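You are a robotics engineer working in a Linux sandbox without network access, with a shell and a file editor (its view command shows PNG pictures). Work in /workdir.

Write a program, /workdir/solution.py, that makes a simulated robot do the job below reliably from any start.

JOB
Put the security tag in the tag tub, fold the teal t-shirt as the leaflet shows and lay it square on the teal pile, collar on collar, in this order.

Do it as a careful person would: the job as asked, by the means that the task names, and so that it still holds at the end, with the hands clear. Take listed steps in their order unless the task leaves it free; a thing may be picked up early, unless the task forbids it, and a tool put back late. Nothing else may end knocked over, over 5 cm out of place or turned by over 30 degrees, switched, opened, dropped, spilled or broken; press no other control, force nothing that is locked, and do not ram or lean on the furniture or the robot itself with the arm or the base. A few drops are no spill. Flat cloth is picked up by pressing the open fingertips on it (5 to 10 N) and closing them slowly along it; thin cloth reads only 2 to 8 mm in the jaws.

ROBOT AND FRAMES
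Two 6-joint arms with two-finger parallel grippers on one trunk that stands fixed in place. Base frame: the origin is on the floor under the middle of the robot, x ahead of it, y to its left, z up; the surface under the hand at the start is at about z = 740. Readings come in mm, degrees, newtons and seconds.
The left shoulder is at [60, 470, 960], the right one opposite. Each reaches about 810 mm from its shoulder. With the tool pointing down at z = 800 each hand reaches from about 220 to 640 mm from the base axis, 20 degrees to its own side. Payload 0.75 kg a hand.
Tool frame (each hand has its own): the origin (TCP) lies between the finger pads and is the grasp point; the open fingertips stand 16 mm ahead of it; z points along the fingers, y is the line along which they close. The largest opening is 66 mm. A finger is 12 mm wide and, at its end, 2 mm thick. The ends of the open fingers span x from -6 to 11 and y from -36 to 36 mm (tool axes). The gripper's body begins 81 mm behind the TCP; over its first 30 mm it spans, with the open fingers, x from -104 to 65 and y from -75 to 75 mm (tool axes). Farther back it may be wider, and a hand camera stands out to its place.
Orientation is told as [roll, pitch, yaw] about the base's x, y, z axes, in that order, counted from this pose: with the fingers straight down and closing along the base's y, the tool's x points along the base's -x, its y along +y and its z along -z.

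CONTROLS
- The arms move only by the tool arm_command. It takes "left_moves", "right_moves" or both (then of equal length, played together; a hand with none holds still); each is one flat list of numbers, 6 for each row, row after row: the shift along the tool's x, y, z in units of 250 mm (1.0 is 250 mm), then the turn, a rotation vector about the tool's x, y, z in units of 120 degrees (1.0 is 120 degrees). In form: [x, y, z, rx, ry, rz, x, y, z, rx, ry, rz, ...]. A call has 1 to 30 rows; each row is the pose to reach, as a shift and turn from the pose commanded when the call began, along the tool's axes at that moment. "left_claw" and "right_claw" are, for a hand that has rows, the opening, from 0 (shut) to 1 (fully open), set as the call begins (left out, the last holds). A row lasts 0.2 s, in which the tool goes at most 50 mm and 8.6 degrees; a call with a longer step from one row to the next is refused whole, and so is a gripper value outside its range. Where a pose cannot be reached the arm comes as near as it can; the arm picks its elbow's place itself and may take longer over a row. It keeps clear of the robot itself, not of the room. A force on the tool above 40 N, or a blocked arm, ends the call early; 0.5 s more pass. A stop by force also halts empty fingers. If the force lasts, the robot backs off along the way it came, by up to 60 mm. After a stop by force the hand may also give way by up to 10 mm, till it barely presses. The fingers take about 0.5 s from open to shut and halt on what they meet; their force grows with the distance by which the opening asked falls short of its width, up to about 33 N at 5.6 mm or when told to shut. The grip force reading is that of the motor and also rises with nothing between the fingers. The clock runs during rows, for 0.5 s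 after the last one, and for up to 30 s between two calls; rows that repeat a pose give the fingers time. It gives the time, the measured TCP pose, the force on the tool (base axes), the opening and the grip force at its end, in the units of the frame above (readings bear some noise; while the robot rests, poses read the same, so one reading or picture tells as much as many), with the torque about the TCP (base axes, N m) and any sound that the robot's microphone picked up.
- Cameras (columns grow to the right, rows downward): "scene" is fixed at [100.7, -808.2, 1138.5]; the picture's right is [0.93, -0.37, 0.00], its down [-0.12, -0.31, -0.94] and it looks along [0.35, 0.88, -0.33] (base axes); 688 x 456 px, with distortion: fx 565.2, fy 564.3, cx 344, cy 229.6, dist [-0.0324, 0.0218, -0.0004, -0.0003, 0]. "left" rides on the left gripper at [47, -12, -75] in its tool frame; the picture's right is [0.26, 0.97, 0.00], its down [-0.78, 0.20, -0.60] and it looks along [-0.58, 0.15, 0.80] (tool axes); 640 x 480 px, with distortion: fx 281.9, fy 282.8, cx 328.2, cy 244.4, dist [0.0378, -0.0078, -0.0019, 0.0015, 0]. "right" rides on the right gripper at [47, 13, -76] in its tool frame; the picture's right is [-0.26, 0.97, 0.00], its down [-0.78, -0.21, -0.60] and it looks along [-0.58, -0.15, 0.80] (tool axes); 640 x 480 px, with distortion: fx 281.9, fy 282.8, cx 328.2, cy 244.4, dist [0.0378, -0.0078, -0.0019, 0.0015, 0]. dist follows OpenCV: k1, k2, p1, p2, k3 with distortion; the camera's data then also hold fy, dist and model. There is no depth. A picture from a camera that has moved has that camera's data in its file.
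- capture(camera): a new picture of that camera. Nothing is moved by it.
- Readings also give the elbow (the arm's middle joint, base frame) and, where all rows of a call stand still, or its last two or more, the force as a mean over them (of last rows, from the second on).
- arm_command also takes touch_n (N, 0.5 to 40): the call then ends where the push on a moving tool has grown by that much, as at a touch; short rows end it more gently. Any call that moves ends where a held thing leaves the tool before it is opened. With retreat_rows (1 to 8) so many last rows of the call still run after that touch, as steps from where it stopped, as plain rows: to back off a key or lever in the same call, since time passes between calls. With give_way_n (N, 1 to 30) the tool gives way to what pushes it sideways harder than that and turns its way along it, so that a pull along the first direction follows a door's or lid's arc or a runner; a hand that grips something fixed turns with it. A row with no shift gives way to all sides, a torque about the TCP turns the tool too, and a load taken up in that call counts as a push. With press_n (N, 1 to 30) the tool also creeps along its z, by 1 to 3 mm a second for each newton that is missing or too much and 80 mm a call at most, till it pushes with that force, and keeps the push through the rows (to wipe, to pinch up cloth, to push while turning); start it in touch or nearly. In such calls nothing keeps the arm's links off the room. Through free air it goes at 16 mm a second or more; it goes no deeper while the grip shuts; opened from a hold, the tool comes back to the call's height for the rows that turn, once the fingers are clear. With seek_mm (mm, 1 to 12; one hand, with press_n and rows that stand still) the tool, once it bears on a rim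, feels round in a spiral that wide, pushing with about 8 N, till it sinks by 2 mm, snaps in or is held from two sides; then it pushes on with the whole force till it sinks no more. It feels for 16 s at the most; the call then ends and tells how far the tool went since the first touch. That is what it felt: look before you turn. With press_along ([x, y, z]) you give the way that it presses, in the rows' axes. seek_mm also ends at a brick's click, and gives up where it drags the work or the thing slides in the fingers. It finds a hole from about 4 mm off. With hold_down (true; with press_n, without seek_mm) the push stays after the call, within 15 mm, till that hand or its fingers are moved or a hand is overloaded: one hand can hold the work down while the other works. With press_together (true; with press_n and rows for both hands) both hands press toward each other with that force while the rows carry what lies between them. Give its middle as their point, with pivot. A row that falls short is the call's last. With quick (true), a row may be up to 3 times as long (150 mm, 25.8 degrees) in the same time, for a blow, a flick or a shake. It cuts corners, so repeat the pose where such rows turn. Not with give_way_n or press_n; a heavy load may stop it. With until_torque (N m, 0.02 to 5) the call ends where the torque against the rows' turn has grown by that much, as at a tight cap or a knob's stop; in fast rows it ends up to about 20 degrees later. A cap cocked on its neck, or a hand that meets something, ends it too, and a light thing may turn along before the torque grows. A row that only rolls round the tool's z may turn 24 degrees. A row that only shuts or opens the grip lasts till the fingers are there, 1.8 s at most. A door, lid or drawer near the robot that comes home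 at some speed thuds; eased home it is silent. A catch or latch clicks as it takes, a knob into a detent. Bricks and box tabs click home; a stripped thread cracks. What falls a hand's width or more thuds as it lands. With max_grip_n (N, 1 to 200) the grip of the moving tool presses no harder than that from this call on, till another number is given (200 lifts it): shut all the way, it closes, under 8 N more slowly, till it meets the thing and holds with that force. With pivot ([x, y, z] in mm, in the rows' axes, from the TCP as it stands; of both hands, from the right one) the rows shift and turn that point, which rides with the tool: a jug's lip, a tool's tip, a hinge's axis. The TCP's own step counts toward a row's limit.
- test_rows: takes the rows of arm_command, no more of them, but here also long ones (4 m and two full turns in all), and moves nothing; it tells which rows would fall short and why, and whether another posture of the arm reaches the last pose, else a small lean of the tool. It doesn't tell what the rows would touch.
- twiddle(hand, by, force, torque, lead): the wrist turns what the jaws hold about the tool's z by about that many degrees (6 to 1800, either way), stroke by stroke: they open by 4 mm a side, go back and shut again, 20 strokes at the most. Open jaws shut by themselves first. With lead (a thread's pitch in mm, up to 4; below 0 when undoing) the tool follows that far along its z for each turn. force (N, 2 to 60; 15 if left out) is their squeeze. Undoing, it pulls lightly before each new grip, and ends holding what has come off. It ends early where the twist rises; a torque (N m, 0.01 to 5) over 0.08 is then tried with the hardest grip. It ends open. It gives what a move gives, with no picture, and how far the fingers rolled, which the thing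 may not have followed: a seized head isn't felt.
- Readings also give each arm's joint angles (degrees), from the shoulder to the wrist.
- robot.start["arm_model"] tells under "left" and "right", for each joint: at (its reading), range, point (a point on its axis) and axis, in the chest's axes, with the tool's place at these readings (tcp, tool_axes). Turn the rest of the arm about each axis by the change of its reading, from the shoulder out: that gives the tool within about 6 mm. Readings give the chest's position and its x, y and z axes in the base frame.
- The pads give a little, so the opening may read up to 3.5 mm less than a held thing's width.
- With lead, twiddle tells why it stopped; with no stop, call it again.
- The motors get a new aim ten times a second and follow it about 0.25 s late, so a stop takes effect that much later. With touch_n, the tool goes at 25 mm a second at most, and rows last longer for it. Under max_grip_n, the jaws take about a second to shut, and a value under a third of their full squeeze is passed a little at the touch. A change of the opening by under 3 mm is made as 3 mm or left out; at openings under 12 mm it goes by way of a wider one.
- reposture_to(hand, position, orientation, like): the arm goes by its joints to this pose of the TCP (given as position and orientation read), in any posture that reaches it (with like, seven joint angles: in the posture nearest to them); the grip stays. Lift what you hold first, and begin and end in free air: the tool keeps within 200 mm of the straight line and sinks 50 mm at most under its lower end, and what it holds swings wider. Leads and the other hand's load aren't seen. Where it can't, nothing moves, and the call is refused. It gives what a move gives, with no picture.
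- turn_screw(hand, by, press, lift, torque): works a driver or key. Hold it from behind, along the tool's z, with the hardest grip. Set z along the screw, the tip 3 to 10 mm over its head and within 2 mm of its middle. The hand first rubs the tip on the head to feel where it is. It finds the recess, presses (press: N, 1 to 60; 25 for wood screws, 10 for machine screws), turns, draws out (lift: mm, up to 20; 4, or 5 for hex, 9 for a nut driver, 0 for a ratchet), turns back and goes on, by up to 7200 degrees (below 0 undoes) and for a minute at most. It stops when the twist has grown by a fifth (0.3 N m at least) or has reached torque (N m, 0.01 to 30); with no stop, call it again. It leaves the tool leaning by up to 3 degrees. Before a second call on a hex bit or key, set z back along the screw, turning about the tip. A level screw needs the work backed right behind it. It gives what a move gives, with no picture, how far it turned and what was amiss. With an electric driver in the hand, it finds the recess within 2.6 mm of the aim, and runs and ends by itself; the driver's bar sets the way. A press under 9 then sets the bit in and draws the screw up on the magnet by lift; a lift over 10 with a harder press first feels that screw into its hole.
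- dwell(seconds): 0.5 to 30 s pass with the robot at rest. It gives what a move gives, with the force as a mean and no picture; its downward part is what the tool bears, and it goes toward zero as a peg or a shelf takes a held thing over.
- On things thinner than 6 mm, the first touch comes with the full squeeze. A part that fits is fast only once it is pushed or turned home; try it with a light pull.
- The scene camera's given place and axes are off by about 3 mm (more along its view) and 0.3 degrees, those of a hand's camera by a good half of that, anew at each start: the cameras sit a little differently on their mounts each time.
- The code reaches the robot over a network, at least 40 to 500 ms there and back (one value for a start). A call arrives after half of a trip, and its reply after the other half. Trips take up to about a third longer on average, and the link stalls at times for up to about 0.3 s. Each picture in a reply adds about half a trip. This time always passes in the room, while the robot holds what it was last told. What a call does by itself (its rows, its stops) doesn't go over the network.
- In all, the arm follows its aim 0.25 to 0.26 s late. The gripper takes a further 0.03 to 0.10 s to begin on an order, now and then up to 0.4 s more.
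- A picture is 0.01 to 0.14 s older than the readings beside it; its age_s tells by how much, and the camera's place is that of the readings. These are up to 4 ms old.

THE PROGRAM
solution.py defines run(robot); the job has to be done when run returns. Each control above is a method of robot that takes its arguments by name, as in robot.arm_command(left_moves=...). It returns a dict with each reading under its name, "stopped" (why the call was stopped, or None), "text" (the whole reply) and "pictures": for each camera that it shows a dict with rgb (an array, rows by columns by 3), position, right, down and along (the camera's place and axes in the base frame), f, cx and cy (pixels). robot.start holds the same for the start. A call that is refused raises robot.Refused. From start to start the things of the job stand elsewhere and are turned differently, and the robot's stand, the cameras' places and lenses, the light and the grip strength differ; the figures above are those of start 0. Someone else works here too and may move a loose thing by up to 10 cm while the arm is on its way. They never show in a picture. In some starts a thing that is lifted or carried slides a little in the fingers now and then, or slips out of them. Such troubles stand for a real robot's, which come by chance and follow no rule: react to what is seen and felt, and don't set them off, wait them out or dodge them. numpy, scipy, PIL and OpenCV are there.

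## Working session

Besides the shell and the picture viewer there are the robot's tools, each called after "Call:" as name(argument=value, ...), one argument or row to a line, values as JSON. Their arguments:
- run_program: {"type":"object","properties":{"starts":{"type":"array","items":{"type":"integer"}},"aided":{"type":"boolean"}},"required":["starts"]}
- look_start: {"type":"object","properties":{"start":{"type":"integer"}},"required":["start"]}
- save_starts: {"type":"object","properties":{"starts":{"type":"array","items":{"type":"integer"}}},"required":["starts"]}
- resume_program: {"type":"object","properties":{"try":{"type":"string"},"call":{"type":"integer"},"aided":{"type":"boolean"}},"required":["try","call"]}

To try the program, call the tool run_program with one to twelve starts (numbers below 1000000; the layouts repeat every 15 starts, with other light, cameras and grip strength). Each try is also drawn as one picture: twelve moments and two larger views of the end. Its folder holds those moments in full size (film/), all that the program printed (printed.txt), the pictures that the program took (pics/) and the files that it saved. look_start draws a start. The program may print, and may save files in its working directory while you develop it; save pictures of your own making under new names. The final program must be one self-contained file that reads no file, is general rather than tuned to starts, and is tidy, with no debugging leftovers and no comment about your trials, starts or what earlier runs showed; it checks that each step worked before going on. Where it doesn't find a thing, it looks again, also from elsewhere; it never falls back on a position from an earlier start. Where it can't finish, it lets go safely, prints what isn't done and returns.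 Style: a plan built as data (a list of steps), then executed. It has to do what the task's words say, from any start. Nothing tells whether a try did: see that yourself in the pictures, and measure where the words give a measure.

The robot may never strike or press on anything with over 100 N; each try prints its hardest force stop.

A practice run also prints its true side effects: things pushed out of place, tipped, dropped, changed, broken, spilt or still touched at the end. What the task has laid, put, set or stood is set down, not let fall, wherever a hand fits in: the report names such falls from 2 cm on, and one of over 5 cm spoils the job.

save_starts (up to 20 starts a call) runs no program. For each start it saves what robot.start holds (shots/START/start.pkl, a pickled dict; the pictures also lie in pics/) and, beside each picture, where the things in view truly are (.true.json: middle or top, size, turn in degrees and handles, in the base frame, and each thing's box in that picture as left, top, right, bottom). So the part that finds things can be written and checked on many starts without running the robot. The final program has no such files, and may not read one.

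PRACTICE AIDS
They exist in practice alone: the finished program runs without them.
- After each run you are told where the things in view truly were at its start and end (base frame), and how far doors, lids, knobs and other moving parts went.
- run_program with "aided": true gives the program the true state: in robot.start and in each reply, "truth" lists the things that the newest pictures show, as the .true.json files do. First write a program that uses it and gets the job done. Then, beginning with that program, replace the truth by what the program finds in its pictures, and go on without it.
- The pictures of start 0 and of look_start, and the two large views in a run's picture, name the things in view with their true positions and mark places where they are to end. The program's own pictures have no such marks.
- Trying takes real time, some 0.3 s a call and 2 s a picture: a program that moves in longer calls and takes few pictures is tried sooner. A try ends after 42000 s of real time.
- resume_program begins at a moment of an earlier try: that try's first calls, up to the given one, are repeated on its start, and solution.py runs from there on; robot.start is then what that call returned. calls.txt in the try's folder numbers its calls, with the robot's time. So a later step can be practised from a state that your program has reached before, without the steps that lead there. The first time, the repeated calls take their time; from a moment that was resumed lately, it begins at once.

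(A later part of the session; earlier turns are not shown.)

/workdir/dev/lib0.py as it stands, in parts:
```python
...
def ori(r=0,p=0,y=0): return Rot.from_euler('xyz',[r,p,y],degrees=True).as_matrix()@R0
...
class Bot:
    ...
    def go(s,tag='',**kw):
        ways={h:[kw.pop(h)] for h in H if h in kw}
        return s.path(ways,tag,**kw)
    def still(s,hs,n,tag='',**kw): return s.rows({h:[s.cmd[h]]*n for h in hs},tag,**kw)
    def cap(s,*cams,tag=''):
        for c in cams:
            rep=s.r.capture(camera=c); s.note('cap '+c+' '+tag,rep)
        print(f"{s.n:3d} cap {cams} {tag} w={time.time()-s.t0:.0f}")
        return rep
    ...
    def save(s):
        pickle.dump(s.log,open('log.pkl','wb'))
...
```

View /workdir/dev/z.png

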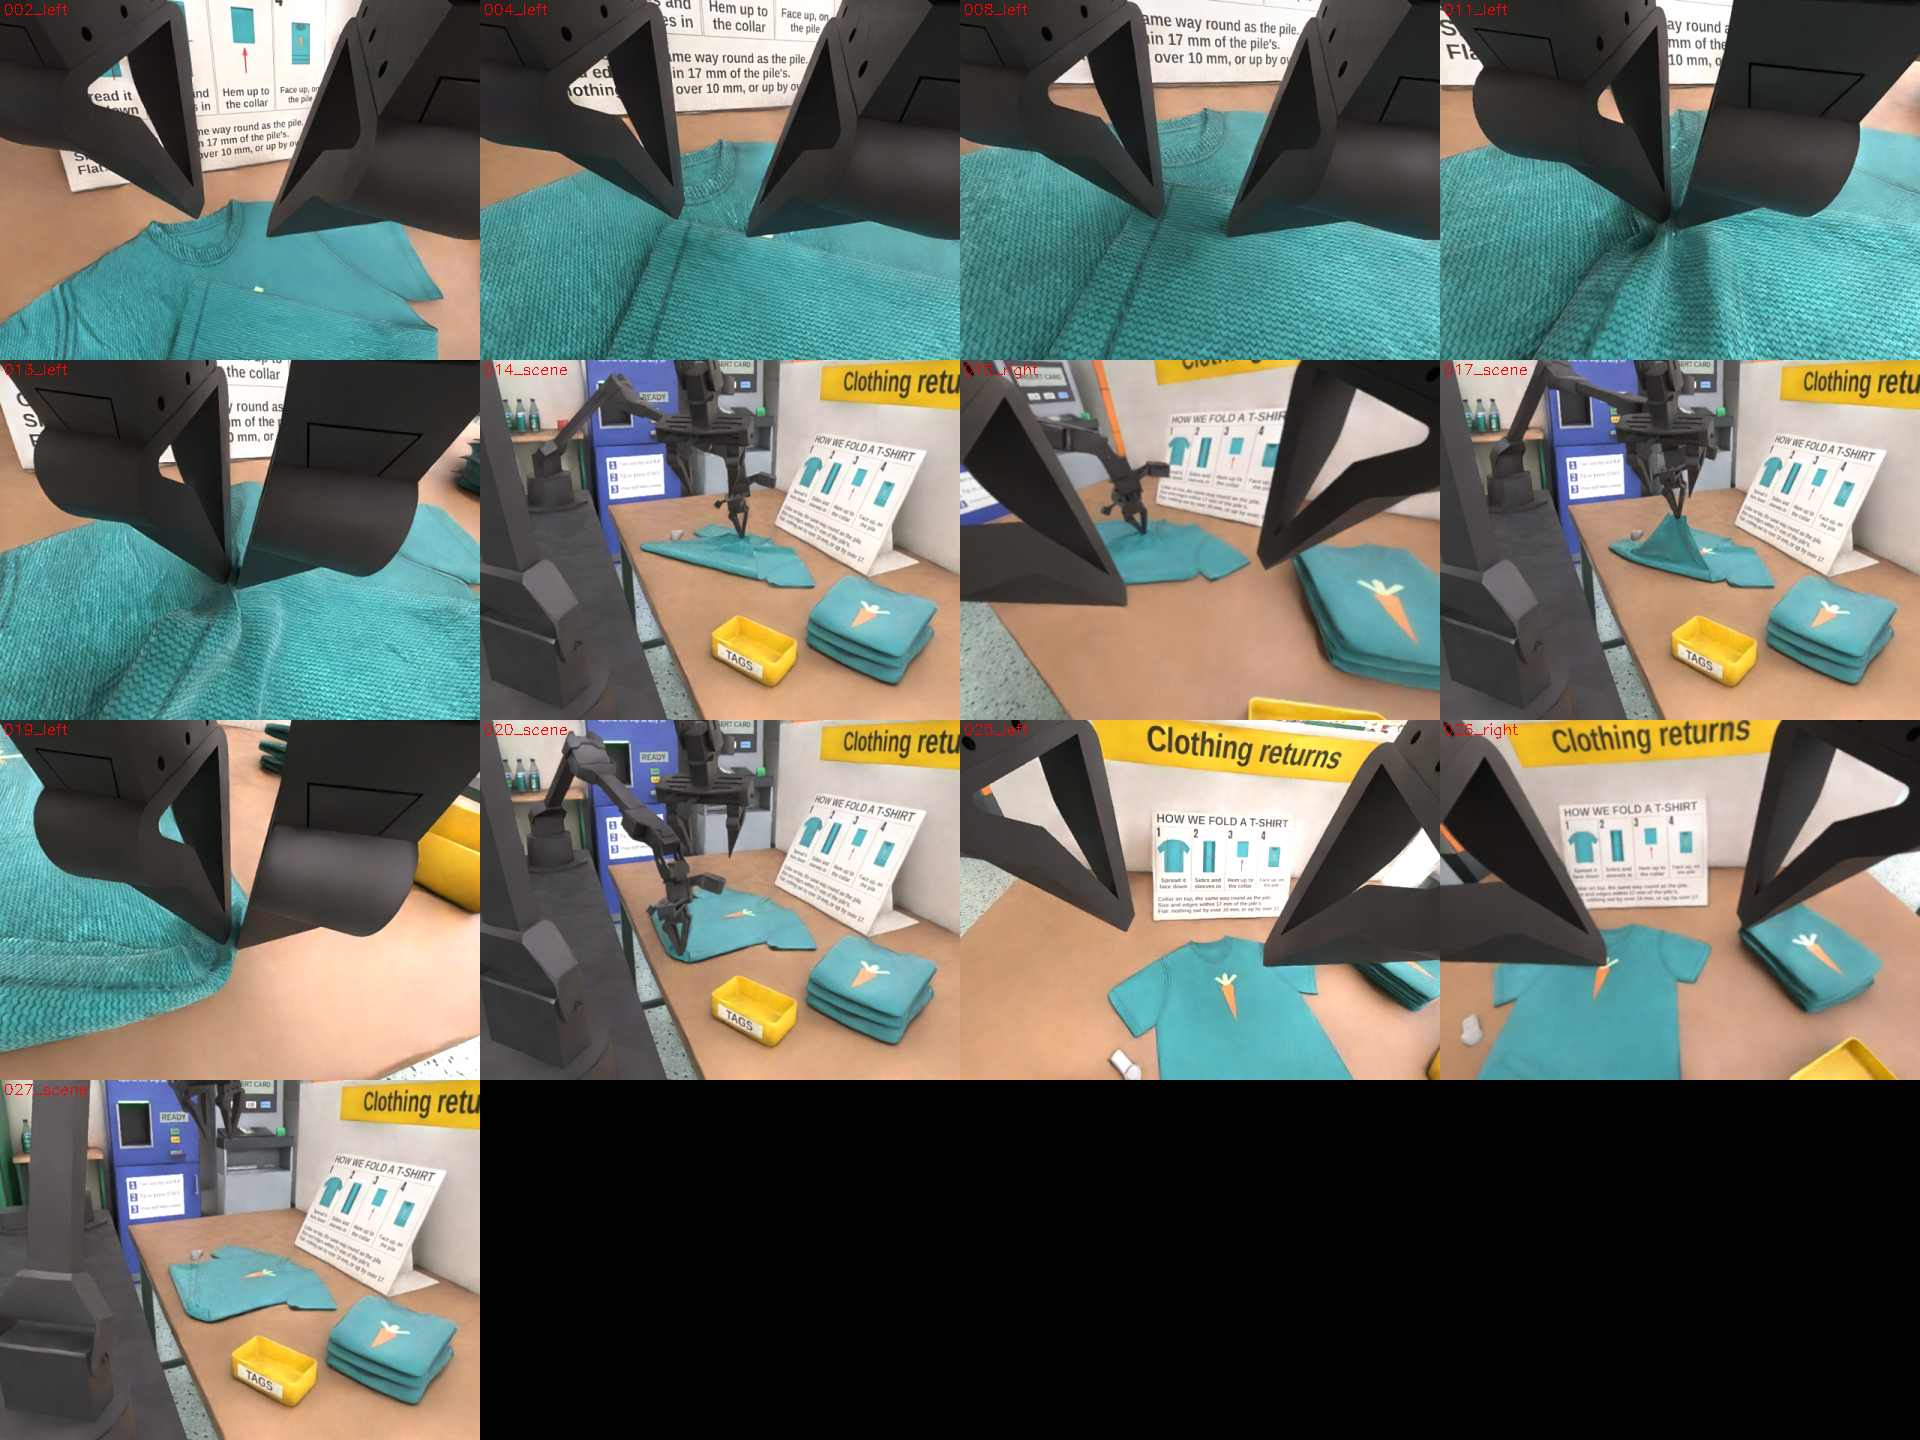

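```bash
cd /workdir; which gcc g++ cc clang tcc rustc; python3 -m pip list 2>/dev/null | head -40; python3 - <<'E'
import cv2,numpy as np
d='runs/003_start0/'
import glob
print(glob.glob(d+'film/*'))
a=cv2.imread(d+'pics/027_scene.png')[190:330,200:500]
b=cv2.imread(d+'pics/020_scene.png')[190:330,200:500]
c=cv2.imread(d+'pics/017_scene.png')[170:310,200:500]
e=cv2.imread(d+'pics/014_scene.png')[170:310,200:500]
f=lambda x:cv2.resize(x,None,fx=2.6,fy=2.6,interpolation=cv2.INTER_CUBIC)
cv2.imwrite('dev/z.png',np.vstack([np.hstack([f(e),f(c)]),np.hstack([f(b),f(a)])]))
E
```

```text
['runs/003_start0/film/10_34s.png', 'runs/003_start0/film/02_6s.png', 'runs/003_start0/film/01_6s.png', 'runs/003_start0/film/00_0s.png', 'runs/003_start0/film/04_18s.png', 'runs/003_start0/film/09_34s.png', 'runs/003_start0/film/08_33s.png', 'runs/003_start0/film/07_26s.png', 'runs/003_start0/film/05_22s.png', 'runs/003_start0/film/06_22s.png', 'runs/003_start0/film/03_16s.png', 'runs/003_start0/film/11_34s.png']which: no gcc in (/usr/local/sbin:/usr/local/bin:/usr/sbin:/usr/bin:/sbin:/bin)
which: no g++ in (/usr/local/sbin:/usr/local/bin:/usr/sbin:/usr/bin:/sbin:/bin)
which: no cc in (/usr/local/sbin:/usr/local/bin:/usr/sbin:/usr/bin:/sbin:/bin)
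which: no clang in (/usr/local/sbin:/usr/local/bin:/usr/sbin:/usr/bin:/sbin:/bin)
which: no tcc in (/usr/local/sbin:/usr/local/bin:/usr/sbin:/usr/bin:/sbin:/bin)
which: no rustc in (/usr/local/sbin:/usr/local/bin:/usr/sbin:/usr/bin:/sbin:/bin)
```

View /workdir/dev/z.png

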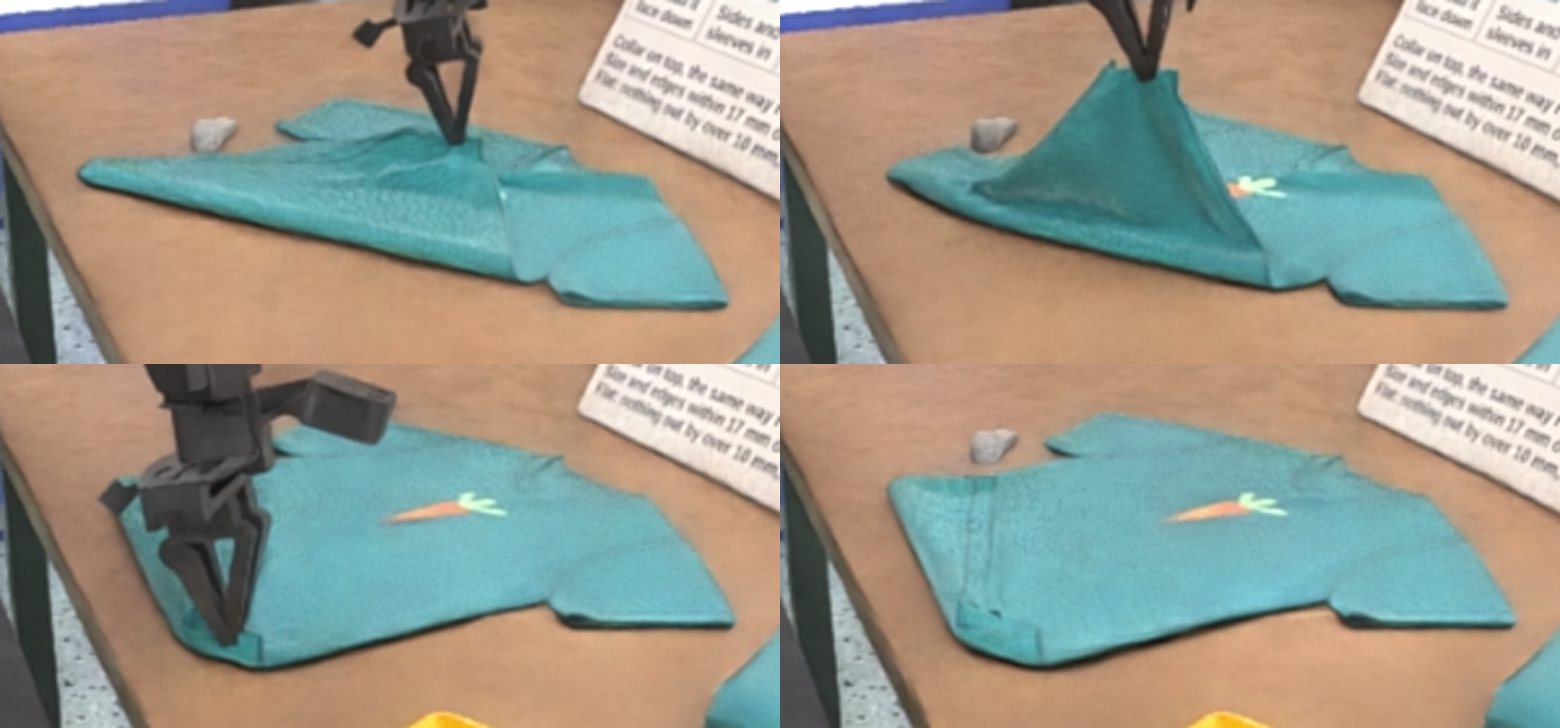

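```bash
cd /workdir; cat > dev/e3.py <<'E'
def run(robot):
    b=Bot(robot)
    try:
        def both(p,r,**kw):
            return b.go('v',left=(p,ori(*r)),right=((p[0],-p[1],p[2]),ori(-r[0],r[1],-r[2])),**kw)
        for p,r in [((260,200,1130),(0,0,0)),((400,200,1130),(0,12,0)),((380,300,1120),(0,0,-90)),((330,150,1000),(0,0,-20)),((450,200,920),(0,-10,-35)),((330,330,900),(0,0,-90)),((480,330,900),(0,0,-170)),((400,250,950),(0,0,-90))]:
            both(p,r,hold=1); b.cap('left','right')
        both((300,300,950),(0,0,0))
        for yaw in (0,-90,90,-170):
            for x in (260,240,220,200,180,160):
                p0,Rc=b.cmd['left']; fl=[]
                for p,R in [((300,300,950),ori(0,0,yaw)),((300,200,756),ori(0,0,yaw)),((x,200,756),ori(0,0,yaw))]:
                    fl+=list(Rc.T@(np.array(p)-p0)/250)+list(np.degrees(Rot.from_matrix(Rc.T@R).as_rotvec())/120)
                print('TEST',yaw,x,robot.test_rows(left_moves=[float(v) for v in fl])['text'].replace('\n',' | ')[:200])
        P=np.array([450,560,0.])
        b.go('v',left=(P+[0,0,900],ori(0,0,0)),claw=0.5)
        b.go('v',left=(P+[0,0,770],None),step=30)
        for z in (760,754,748,742,736,730):
            b.go('down',left=(P+[0,0,z],None),step=10,hold=2); print(b.last['left_mean force'])
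        b.go('v',left=(P+[0,0,850],None),step=30)
        b.go('v',left=(P+[0,0,775],None),step=30)
        b.still(['left'],6,'press',press_n=6)
        b.still(['left'],2,'still')
        b.still(['left'],2,'shut',press_n=6,claw=0)
        b.go('v',left=(P+[0,0,850],None),step=30)
        b.go('v',left=(P+[0,0,800],None),step=30)
    finally: b.save()
E
cat dev/lib0.py dev/e3.py > solution.py
```

```text
(no output)
```

Call:
run_program(
  starts=[0,4,9,11],
  aided=true,
)

```text
start 0: the program ran to its end; ended at 60 s after 64 calls; force stops 1, the hardest at 40 N; side effects: none; picture: runs/004_start0/film.png
truly, at the start (base frame, mm): security tag middle [411.0, 321.0, 751.0], turned -129.0 degrees; tag tub top [371.0, -288.0, 744.0], turned -61.0 degrees; teal t-shirt middle [501.0, 142.0, 744.0], its own corners (two of the hem, then the upper outer ends) [[294.0, 305.0, 745.0], [593.0, 162.0, 747.0], [618.0, -115.0, 743.0], [543.0, 382.0, 741.0]], the middle of its top edge [666.0, 147.0, 742.0], 75% lying open; tag tub middle [371.0, -288.0, 760.0], turned -61.0 degrees; folded teal t-shirt middle [610.0, -310.0, 792.0], turned -62.0 degrees; folded teal t-shirt middle [612.0, -307.0, 771.0], turned -61.0 degrees; folded teal t-shirt middle [611.0, -316.0, 750.0], turned -64.0 degrees
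truly, at the end (base frame, mm): security tag middle [411.0, 321.0, 751.0], turned -129.0 degrees; tag tub top [371.0, -288.0, 744.0], turned -61.0 degrees; teal t-shirt middle [501.0, 142.0, 744.0], its own corners (two of the hem, then the upper outer ends) [[294.0, 305.0, 745.0], [593.0, 162.0, 747.0], [618.0, -115.0, 743.0], [543.0, 382.0, 741.0]], the middle of its top edge [666.0, 147.0, 742.0], 75% lying open; tag tub middle [371.0, -288.0, 760.0], turned -61.0 degrees; folded teal t-shirt middle [610.0, -310.0, 792.0], turned -62.0 degrees; folded teal t-shirt middle [612.0, -307.0, 771.0], turned -61.0 degrees; folded teal t-shirt middle [611.0, -316.0, 750.0], turned -64.0 degrees
s body; short by 30.0 mm and 0.0 degrees; no clear posture reaches the last pose from here)
TEST -170 160 left hand would fall short: row 3 (row 3: the arm would meet the robot's body; short by 50.0 mm and 0.0 degrees; no clear posture reaches the last pose from here)
 26 t=39.2 w=69 v l p=[447.3 555.8 898.4] o=[-0.8  0.1  0.1] dp=[-2.7 -4.2 -1.6] dr=[-0.8  0.1  0.1] F=[-9.5 -2.1 -0.9] g=33.0 gf=0.1 
 27 t=41.0 w=70 v l p=[453.4 557.4 772.8] o=[-0.7 -0.6  0.2] dp=[ 3.4 -2.6  2.8] dr=[-0.7 -0.6  0.2] F=[1.4 0.3 2.8] g=33.0 gf=0.0 
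 28 t=42.4 w=71 down l p=[453.4 557.2 761.9] o=[-0.6 -0.6  0.3] dp=[ 3.4 -2.8  1.9] dr=[-0.6 -0.6  0.3] F=[ 1.5 -0.5  3.5] g=33.0 gf=0.1 
[1.43, 0.2, 3.61]
 29 t=43.8 w=72 down l p=[453.3 557.6 756.8] o=[-0.6 -0.7  0.3] dp=[ 3.3 -2.4  2.8] dr=[-0.6 -0.7  0.3] F=[0.8 0.9 4.7] g=33.0 gf=0.4 
[0.8, 0.43, 4.69]
 30 t=45.1 w=73 down l p=[453.5 557.8 756.5] o=[-0.6 -0.7  0.3] dp=[ 3.5 -2.2  8.5] dr=[-0.6 -0.7  0.3] F=[-3.3 -1.4 16.9] g=33.0 gf=0.1 
[-3.36, -0.29, 16.94]
 31 t=46.5 w=74 down l p=[453.6 557.6 756.2] o=[-0.6 -0.8  0.3] dp=[ 3.6 -2.4 14.2] dr=[-0.6 -0.8  0.3] F=[-12.7  -1.6  30. ] g=32.8 gf=0.1 
[-11.54, -2.06, 28.25]
 32 t=47.8 w=75 down l p=[453.3 557.3 756.7] o=[-0.7 -0.7  0.4] dp=[ 3.3 -2.7 20.7] dr=[-0.7 -0.7  0.4] F=[-0.9 -0.5  4.6] g=32.9 gf=0.0 stopped in row 3 (left hand): the force on the tool passed i
[-16.98, -2.71, 36.56]
 33 t=49.4 w=77 down l p=[453.6 557.7 756.2] o=[-0.7 -0.8  0.4] dp=[ 3.6 -2.3 26.2] dr=[-0.7 -0.8  0.4] F=[-15.9  -3.7  27.7] g=32.7 gf=0.1 
[-14.55, -3.5, 26.54]
 34 t=50.9 w=78 v l p=[448.8 556.6 855.3] o=[-1.1  0.3  0.1] dp=[-1.2 -3.4  5.3] dr=[-1.1  0.3  0.1] F=[ 0.6 -0.1 -4.6] g=33.0 gf=0.0 
 35 t=52.3 w=79 v l p=[455.9 559.2 794.1] o=[-0.5 -1.4  0.3] dp=[ 5.9 -0.8 19.1] dr=[-0.5 -1.4  0.3] F=[ 0.  -0.3  4. ] g=33.0 gf=0.1 
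 36 t=54.3 w=81 press l p=[456.7 559.4 776.3] o=[-0.5 -1.5  0.4] dp=[ 6.7 -0.6  1.3] dr=[-0.5 -1.5  0.4] F=[1.3 1.2 4.1] g=33.0 gf=0.0 
 37 t=55.5 w=82 still l p=[456.8 559.4 776.2] o=[-0.5 -1.5  0.4] dp=[ 6.  -0.8 19. ] dr=[-0.5 -1.5  0.4] F=[0.8 0.1 3.2] g=33.0 gf=0.1 
 38 t=56.8 w=83 shut l p=[456.3 559.6 771.4] o=[-0.4 -1.6  0.3] dp=[ 5.5 -0.6 14.2] dr=[-0.4 -1.6  0.3] F=[ 0.2 -0.2  3.5] g=0.0 gf=25.5 
 39 t=58.4 w=85 v l p=[447.8 557.1 856. ] o=[-0.8  0.1  0.1] dp=[-2.2 -2.9  6. ] dr=[-0.8  0.1  0.1] F=[ 0.1  0.2 -5.1] g=0.0 gf=26.1 
 40 t=59.6 w=85 v l p=[454.9 559.2 819.1] o=[-0.3 -1.6  0.2] dp=[ 4.9 -0.8 19.1] dr=[-0.3 -1.6  0.2] F=[1.7 0.2 3.3] g=0.0 gf=26.0

start 4: the program ran to its end; ended at 46 s after 64 calls; force stops 1, the hardest at 41 N; side effects: none; picture: runs/004_start4/film.png
truly, at the start (base frame, mm): security tag middle [333.0, 396.0, 751.0], turned -28.0 degrees; tag tub top [350.0, -366.0, 744.0], turned -90.0 degrees; teal t-shirt middle [464.0, 99.0, 744.0], its own corners (two of the hem, then the upper outer ends) [[240.0, 238.0, 746.0], [554.0, 129.0, 747.0], [609.0, -143.0, 743.0], [479.0, 343.0, 741.0]], the middle of its top edge [628.0, 122.0, 742.0], 75% lying open; tag tub middle [350.0, -366.0, 760.0], turned -90.0 degrees; folded teal t-shirt middle [555.0, -357.0, 792.0], turned -73.0 degrees; folded teal t-shirt middle [560.0, -351.0, 771.0], turned -72.0 degrees; folded teal t-shirt middle [557.0, -356.0, 750.0], turned -74.0 degrees
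truly, at the end (base frame, mm): security tag middle [333.0, 396.0, 751.0], turned -28.0 degrees; tag tub top [350.0, -366.0, 744.0], turned -90.0 degrees; teal t-shirt middle [464.0, 99.0, 744.0], its own corners (two of the hem, then the upper outer ends) [[240.0, 238.0, 746.0], [554.0, 129.0, 747.0], [609.0, -143.0, 743.0], [479.0, 343.0, 741.0]], the middle of its top edge [628.0, 122.0, 742.0], 75% lying open; tag tub middle [350.0, -366.0, 760.0], turned -90.0 degrees; folded teal t-shirt middle [555.0, -357.0, 792.0], turned -73.0 degrees; folded teal t-shirt middle [560.0, -351.0, 771.0], turned -72.0 degrees; folded teal t-shirt middle [557.0, -356.0, 750.0], turned -74.0 degrees
 body; short by 31.0 mm and 0.0 degrees; no clear posture reaches the last pose from here)
TEST -170 160 left hand would fall short: row 3 (row 3: the arm would meet the robot's body; short by 50.0 mm and 0.0 degrees; no clear posture reaches the last pose from here)
 26 t=28.1 w=61 v l p=[444.7 555.7 896.4] o=[-1.   0.4  0.1] dp=[-5.3 -4.3 -3.6] dr=[-1.   0.4  0.1] F=[-8.7 -3.5 -1.1] g=33.1 gf=0.1 
 27 t=29.7 w=63 v l p=[453.8 557.2 771.6] o=[-0.9 -0.3  0.4] dp=[ 3.8 -2.8  1.6] dr=[-0.9 -0.3  0.4] F=[2.6 0.7 3. ] g=33.1 gf=0.1 
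 28 t=30.9 w=63 down l p=[453.8 556.8 760.6] o=[-0.9 -0.4  0.3] dp=[ 3.8 -3.2  0.6] dr=[-0.9 -0.4  0.3] F=[0.9 0.9 3.9] g=33.1 gf=0.0 
[2.06, 0.52, 3.68]
 29 t=32.1 w=65 down l p=[453.7 556.9 756.5] o=[-0.9 -0.4  0.3] dp=[ 3.7 -3.1  2.5] dr=[-0.9 -0.4  0.3] F=[ 0.8 -0.1  8.1] g=33.1 gf=0.2 
[0.1, 0.63, 7.02]
 30 t=33.3 w=66 down l p=[453.9 557.2 756. ] o=[-0.8 -0.4  0.3] dp=[ 3.9 -2.8  8. ] dr=[-0.8 -0.4  0.3] F=[-6.2  0.6 20.3] g=32.9 gf=0.0 
[-6.77, -0.38, 19.82]
 31 t=34.4 w=67 down l p=[453.9 557.4 755.6] o=[-0.8 -0.5  0.3] dp=[ 3.9 -2.6 13.6] dr=[-0.8 -0.5  0.3] F=[-11.8  -1.2  29.9] g=32.6 gf=0.0 
[-10.67, -0.9, 29.38]
 32 t=35.4 w=67 down l p=[453.7 557.2 756.5] o=[-0.9 -0.4  0.4] dp=[ 3.7 -2.8 20.5] dr=[-0.9 -0.4  0.4] F=[-4.  -0.8  4.6] g=32.9 gf=0.1 stopped in row 3 (left hand): the force on the tool passed i
[-16.44, -1.91, 38.71]
 33 t=36.8 w=68 down l p=[453.9 557.6 756. ] o=[-0.9 -0.5  0.4] dp=[ 3.9 -2.4 26. ] dr=[-0.9 -0.5  0.4] F=[-13.4  -3.2  26.9] g=32.4 gf=0.0 
[-12.75, -2.93, 26.16]
 34 t=38.2 w=70 v l p=[450.8 557.8 854.3] o=[-1.3  0.7  0.2] dp=[ 0.8 -2.2  4.3] dr=[-1.3  0.7  0.2] F=[-0.8 -1.4 -6.3] g=33.1 gf=0.1 
 35 t=39.4 w=71 v l p=[457.2 559.8 793.9] o=[-0.8 -1.1  0.4] dp=[ 7.2 -0.2 18.9] dr=[-0.8 -1.1  0.4] F=[ 1.4 -0.2  3.2] g=33.1 gf=0.1 
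 36 t=41.2 w=72 press l p=[458.  559.8 776. ] o=[-0.8 -1.1  0.5] dp=[ 8.  -0.2  1. ] dr=[-0.8 -1.1  0.5] F=[ 1.4 -0.4  3.2] g=33.1 gf=0.0 
 37 t=42.2 w=73 still l p=[458.  559.8 776. ] o=[-0.8 -1.1  0.5] dp=[ 7.2 -0.2 18.9] dr=[-0.8 -1.1  0.5] F=[0.6 1.  3.8] g=33.1 gf=0.0 
 38 t=43.3 w=74 shut l p=[457.6 560.2 770.7] o=[-0.7 -1.   0.5] dp=[ 6.8  0.2 13.6] dr=[-0.7 -1.   0.5] F=[0.2 2.  4.3] g=0.0 gf=16.0 
 39 t=44.8 w=75 v l p=[448.4 557.8 856.3] o=[-1.2  0.7  0.3] dp=[-1.6 -2.2  6.3] dr=[-1.2  0.7  0.3] F=[-0.2  1.  -6.4] g=0.0 gf=16.5 
 40 t=45.8 w=76 v l p=[456.4 560.2 821. ] o=[-0.6 -1.2  0.4] dp=[ 6.4  0.2 21. ] dr=[-0.6 -1.2  0.4] F=[2.  0.1 3.5] g=0.0 gf=16.7

start 9: the program ran to its end; ended at 66 s after 64 calls; force stops 1, the hardest at 44 N; side effects: none; picture: runs/004_start9/film.png
truly, at the start (base frame, mm): security tag middle [346.0, 301.0, 751.0], turned -79.0 degrees; tag tub top [260.0, -351.0, 744.0], turned -85.0 degrees; teal t-shirt middle [431.0, 35.0, 744.0], its own corners (two of the hem, then the upper outer ends) [[229.0, 204.0, 746.0], [524.0, 52.0, 747.0], [540.0, -226.0, 743.0], [481.0, 274.0, 741.0]], the middle of its top edge [597.0, 34.0, 742.0], 75% lying open; tag tub middle [260.0, -351.0, 760.0], turned -85.0 degrees; folded teal t-shirt middle [468.0, -371.0, 792.0], turned -71.0 degrees; folded teal t-shirt middle [472.0, -365.0, 771.0], turned -70.0 degrees
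truly, at the end (base frame, mm): security tag middle [346.0, 301.0, 751.0], turned -79.0 degrees; tag tub top [260.0, -351.0, 744.0], turned -85.0 degrees; teal t-shirt middle [431.0, 35.0, 744.0], its own corners (two of the hem, then the upper outer ends) [[229.0, 204.0, 746.0], [524.0, 52.0, 747.0], [540.0, -226.0, 743.0], [481.0, 274.0, 741.0]], the middle of its top edge [597.0, 34.0, 742.0], 75% lying open; tag tub middle [260.0, -351.0, 760.0], turned -85.0 degrees; folded teal t-shirt middle [468.0, -371.0, 792.0], turned -71.0 degrees; folded teal t-shirt middle [472.0, -365.0, 771.0], turned -70.0 degrees; folded teal t-shirt middle [469.0, -371.0, 750.0], turned -73.0 degrees
ot's body; short by 32.0 mm and 0.0 degrees; no clear posture reaches the last pose from here)
TEST -170 160 left hand would fall short: row 3 (row 3: the arm would meet the robot's body; short by 51.0 mm and 0.0 degrees; no clear posture reaches the last pose from here)
 26 t=44.0 w=72 v l p=[446.1 555.4 894.2] o=[-1.2  0.6  0.1] dp=[-3.9 -4.6 -5.8] dr=[-1.2  0.6  0.1] F=[-9.  -2.3  0.2] g=32.9 gf=0.0 
 27 t=45.8 w=73 v l p=[450.5 556.6 769.3] o=[-1.1 -0.1  0.3] dp=[ 0.5 -3.4 -0.7] dr=[-1.1 -0.1  0.3] F=[1.2 0.3 3.3] g=32.9 gf=0.0 
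 28 t=47.3 w=74 down l p=[450.7 556.4 759.5] o=[-1.1 -0.1  0.3] dp=[ 0.7 -3.6 -0.5] dr=[-1.1 -0.1  0.3] F=[2.1 0.2 3.2] g=32.9 gf=0.1 
[1.32, 0.01, 3.56]
 29 t=48.8 w=75 down l p=[450.2 556.4 756.2] o=[-1.1 -0.1  0.3] dp=[ 0.2 -3.6  2.2] dr=[-1.1 -0.1  0.3] F=[-2.2  0.3 10.8] g=32.9 gf=0.2 
[-2.5, 0.25, 9.87]
 30 t=50.3 w=76 down l p=[450.4 556.7 755.9] o=[-1.  -0.1  0.3] dp=[ 0.4 -3.3  7.9] dr=[-1.  -0.1  0.3] F=[-7.  -0.7 23.3] g=32.9 gf=0.1 
[-6.2, -0.99, 22.47]
 31 t=51.7 w=77 down l p=[450.5 556.9 755.8] o=[-1.  -0.2  0.3] dp=[ 0.5 -3.1 13.8] dr=[-1.  -0.2  0.3] F=[-13.1  -1.7  33.2] g=32.5 gf=0.0 
[-12.03, -1.35, 32.6]
 32 t=53.0 w=79 down l p=[450.2 556.4 756.2] o=[-1.1 -0.1  0.3] dp=[ 0.2 -3.6 20.2] dr=[-1.1 -0.1  0.3] F=[-1.4  0.   3.4] g=32.9 gf=0.1 stopped in row 2 (left hand): the force on the tool passed i
[-12.03, -1.35, 32.6]
 33 t=54.6 w=80 down l p=[450.6 557.  755.7] o=[-1.  -0.2  0.4] dp=[ 0.6 -3.  25.7] dr=[-1.  -0.2  0.4] F=[-14.5  -3.6  27.2] g=32.5 gf=0.1 
[-12.92, -3.53, 26.91]
 34 t=56.3 w=81 v l p=[446.7 555.8 855.7] o=[-1.3  0.9 -0.2] dp=[-3.3 -4.2  5.7] dr=[-1.3  0.9 -0.2] F=[ 0.4 -0.8 -5.9] g=32.9 gf=0.0 
 35 t=57.8 w=82 v l p=[453.9 558.2 792.5] o=[-0.7 -0.9  0. ] dp=[ 3.9 -1.8 17.5] dr=[-0.7 -0.9 -0. ] F=[1.8 0.9 2.7] g=32.9 gf=0.1 
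 36 t=59.9 w=85 press l p=[454.8 558.2 774.7] o=[-0.7 -0.9  0.1] dp=[ 4.8 -1.8 -0.3] dr=[-0.7 -0.9  0.1] F=[2.  0.9 2.1] g=32.9 gf=0.0 
 37 t=61.1 w=86 still l p=[454.9 558.2 774.6] o=[-0.7 -0.9  0.1] dp=[ 4.  -1.8 17.4] dr=[-0.7 -0.9  0.1] F=[1.6 0.5 3.8] g=32.9 gf=0.1 
 38 t=62.6 w=87 shut l p=[454.9 557.3 769.1] o=[-1.  -0.8  0.2] dp=[ 4.  -2.7 11.9] dr=[-1.  -0.8  0.2] F=[1.3 0.9 3.6] g=0.0 gf=26.1 
 39 t=64.3 w=88 v l p=[445.2 557.1 853.3] o=[-1.5  0.9  0.1] dp=[-4.8 -2.9  3.3] dr=[-1.5  0.9  0.1] F=[-0.5 -1.3 -5.9] g=0.0 gf=25.6 
 40 t=65.5 w=90 v l p=[453.1 559.7 817.1] o=[-1.  -0.9  0.3] dp=[ 3.1 -0.3 17.1] dr=[-1.  -0.9  0.3] F=[ 1.7 -0.8  3.1] g=0.0 gf=25.8

start 11: the program ran to its end; ended at 59 s after 64 calls; force stops 1, the hardest at 40 N; side effects: none; picture: runs/004_start11/film.png
truly, at the start (base frame, mm): security tag middle [233.0, 430.0, 751.0], turned 63.0 degrees; tag tub top [236.0, -293.0, 744.0], turned -90.0 degrees; teal t-shirt middle [433.0, 118.0, 744.0], its own corners (two of the hem, then the upper outer ends) [[203.0, 247.0, 744.0], [521.0, 152.0, 747.0], [585.0, -119.0, 743.0], [439.0, 362.0, 741.0]], the middle of its top edge [596.0, 147.0, 742.0], 75% lying open; tag tub middle [236.0, -293.0, 760.0], turned -90.0 degrees; folded teal t-shirt middle [433.0, -312.0, 792.0], turned -90.0 degrees; folded teal t-shirt middle [441.0, -307.0, 771.0], turned -89.0 degrees; folded teal t-shirt middle [433.0, -315.0, 750.0], turned -92.0 degrees
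truly, at the end (base frame, mm): security tag middle [233.0, 430.0, 751.0], turned 63.0 degrees; tag tub top [236.0, -293.0, 744.0], turned -90.0 degrees; teal t-shirt middle [433.0, 118.0, 744.0], its own corners (two of the hem, then the upper outer ends) [[203.0, 247.0, 744.0], [521.0, 152.0, 747.0], [585.0, -119.0, 743.0], [439.0, 362.0, 741.0]], the middle of its top edge [596.0, 147.0, 742.0], 75% lying open; folded teal t-shirt middle [433.0, -312.0, 792.0], turned -90.0 degrees; tag tub middle [236.0, -293.0, 760.0], turned -90.0 degrees; folded teal t-shirt middle [441.0, -307.0, 771.0], turned -89.0 degrees; folded teal t-shirt middle [433.0, -315.0, 750.0], turned -92.0 degrees
 body; short by 29.0 mm and 0.0 degrees; no clear posture reaches the last pose from here)
TEST -170 160 left hand would fall short: row 3 (row 3: the arm would meet the robot's body; short by 49.0 mm and 0.0 degrees; no clear posture reaches the last pose from here)
 26 t=38.8 w=71 v l p=[447.2 556.6 901.2] o=[-0.3 -0.2  0.4] dp=[-2.8 -3.4  1.2] dr=[-0.3 -0.2  0.4] F=[-8.3 -2.2 -0.2] g=32.8 gf=0.0 
 27 t=40.6 w=73 v l p=[454.1 557.8 776.2] o=[-0.2 -0.8  0.4] dp=[ 4.1 -2.2  6.2] dr=[-0.2 -0.8  0.4] F=[1.3 0.1 4.1] g=32.8 gf=0.1 
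 28 t=41.9 w=74 down l p=[453.9 558.  764.8] o=[-0.3 -0.6  0.4] dp=[ 3.9 -2.   4.8] dr=[-0.3 -0.6  0.4] F=[-0.4 -0.8  3.7] g=32.8 gf=0.1 
[-0.16, -0.23, 3.16]
 29 t=43.3 w=74 down l p=[454.3 558.2 759. ] o=[-0.2 -0.8  0.4] dp=[ 4.3 -1.8  5. ] dr=[-0.2 -0.8  0.4] F=[-1.2  0.   2.4] g=32.8 gf=0.1 
[0.66, -0.55, 3.48]
 30 t=44.7 w=75 down l p=[454.3 558.  756.5] o=[-0.2 -0.7  0.4] dp=[ 4.3 -2.   8.5] dr=[-0.2 -0.7  0.4] F=[-3.  -0.1 13.2] g=32.8 gf=0.1 
[-3.09, -0.21, 11.42]
 31 t=46.0 w=77 down l p=[454.5 558.3 756.2] o=[-0.2 -0.8  0.4] dp=[ 4.5 -1.7 14.2] dr=[-0.2 -0.8  0.4] F=[-8.1 -1.4 24.9] g=32.8 gf=0.0 
[-7.87, -1.14, 24.63]
 32 t=47.5 w=78 down l p=[454.2 558.1 756.4] o=[-0.3 -0.7  0.5] dp=[ 4.2 -1.9 20.4] dr=[-0.3 -0.7  0.5] F=[-3.  -1.3  2. ] g=32.8 gf=0.0 stopped in row 3 (left hand): the force on the tool passed i
[-13.99, -2.44, 35.13]
 33 t=49.0 w=79 down l p=[454.5 558.4 756.2] o=[-0.2 -0.8  0.5] dp=[ 4.5 -1.6 26.2] dr=[-0.2 -0.8  0.5] F=[-14.4  -4.   24.2] g=32.8 gf=0.1 
[-14.44, -3.44, 24.4]
 34 t=50.6 w=80 v l p=[449.1 556.8 855.6] o=[-0.6  0.3  0.4] dp=[-0.9 -3.2  5.6] dr=[-0.6  0.3  0.4] F=[ 0.  -0.1 -6.1] g=32.8 gf=0.0 
 35 t=52.0 w=82 v l p=[456.9 558.9 793.1] o=[-0.2 -1.3  0.5] dp=[ 6.9 -1.1 18.1] dr=[-0.2 -1.3  0.5] F=[2.7 0.2 3.4] g=32.8 gf=0.1 
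 36 t=53.9 w=83 press l p=[457.9 559.1 775.2] o=[-0.1 -1.3  0.5] dp=[ 7.9 -0.9  0.2] dr=[-0.1 -1.3  0.5] F=[1.2 0.3 3.8] g=32.8 gf=0.0 
 37 t=55.1 w=84 still l p=[457.9 559.1 775.1] o=[-0.1 -1.3  0.5] dp=[ 6.9 -1.1 18. ] dr=[-0.1 -1.3  0.5] F=[1.7 0.4 3.2] g=32.8 gf=0.2 
 38 t=56.4 w=85 shut l p=[457.6 559.  771.2] o=[-0.1 -1.3  0.5] dp=[ 6.6 -1.2 14.1] dr=[-0.1 -1.3  0.5] F=[1.8 0.  3. ] g=0.0 gf=25.6 
 39 t=58.0 w=87 v l p=[447.7 556.7 856.2] o=[-0.6  0.3  0.4] dp=[-2.3 -3.3  6.2] dr=[-0.6  0.3  0.4] F=[ 0.  -0.7 -4.5] g=0.0 gf=26.2 
 40 t=59.2 w=88 v l p=[454.5 558.3 819. ] o=[-0.2 -1.2  0.4] dp=[ 4.5 -1.7 19. ] dr=[-0.2 -1.2  0.4] F=[ 2.2 -0.3  3.7] g=0.0 gf=25.6
```

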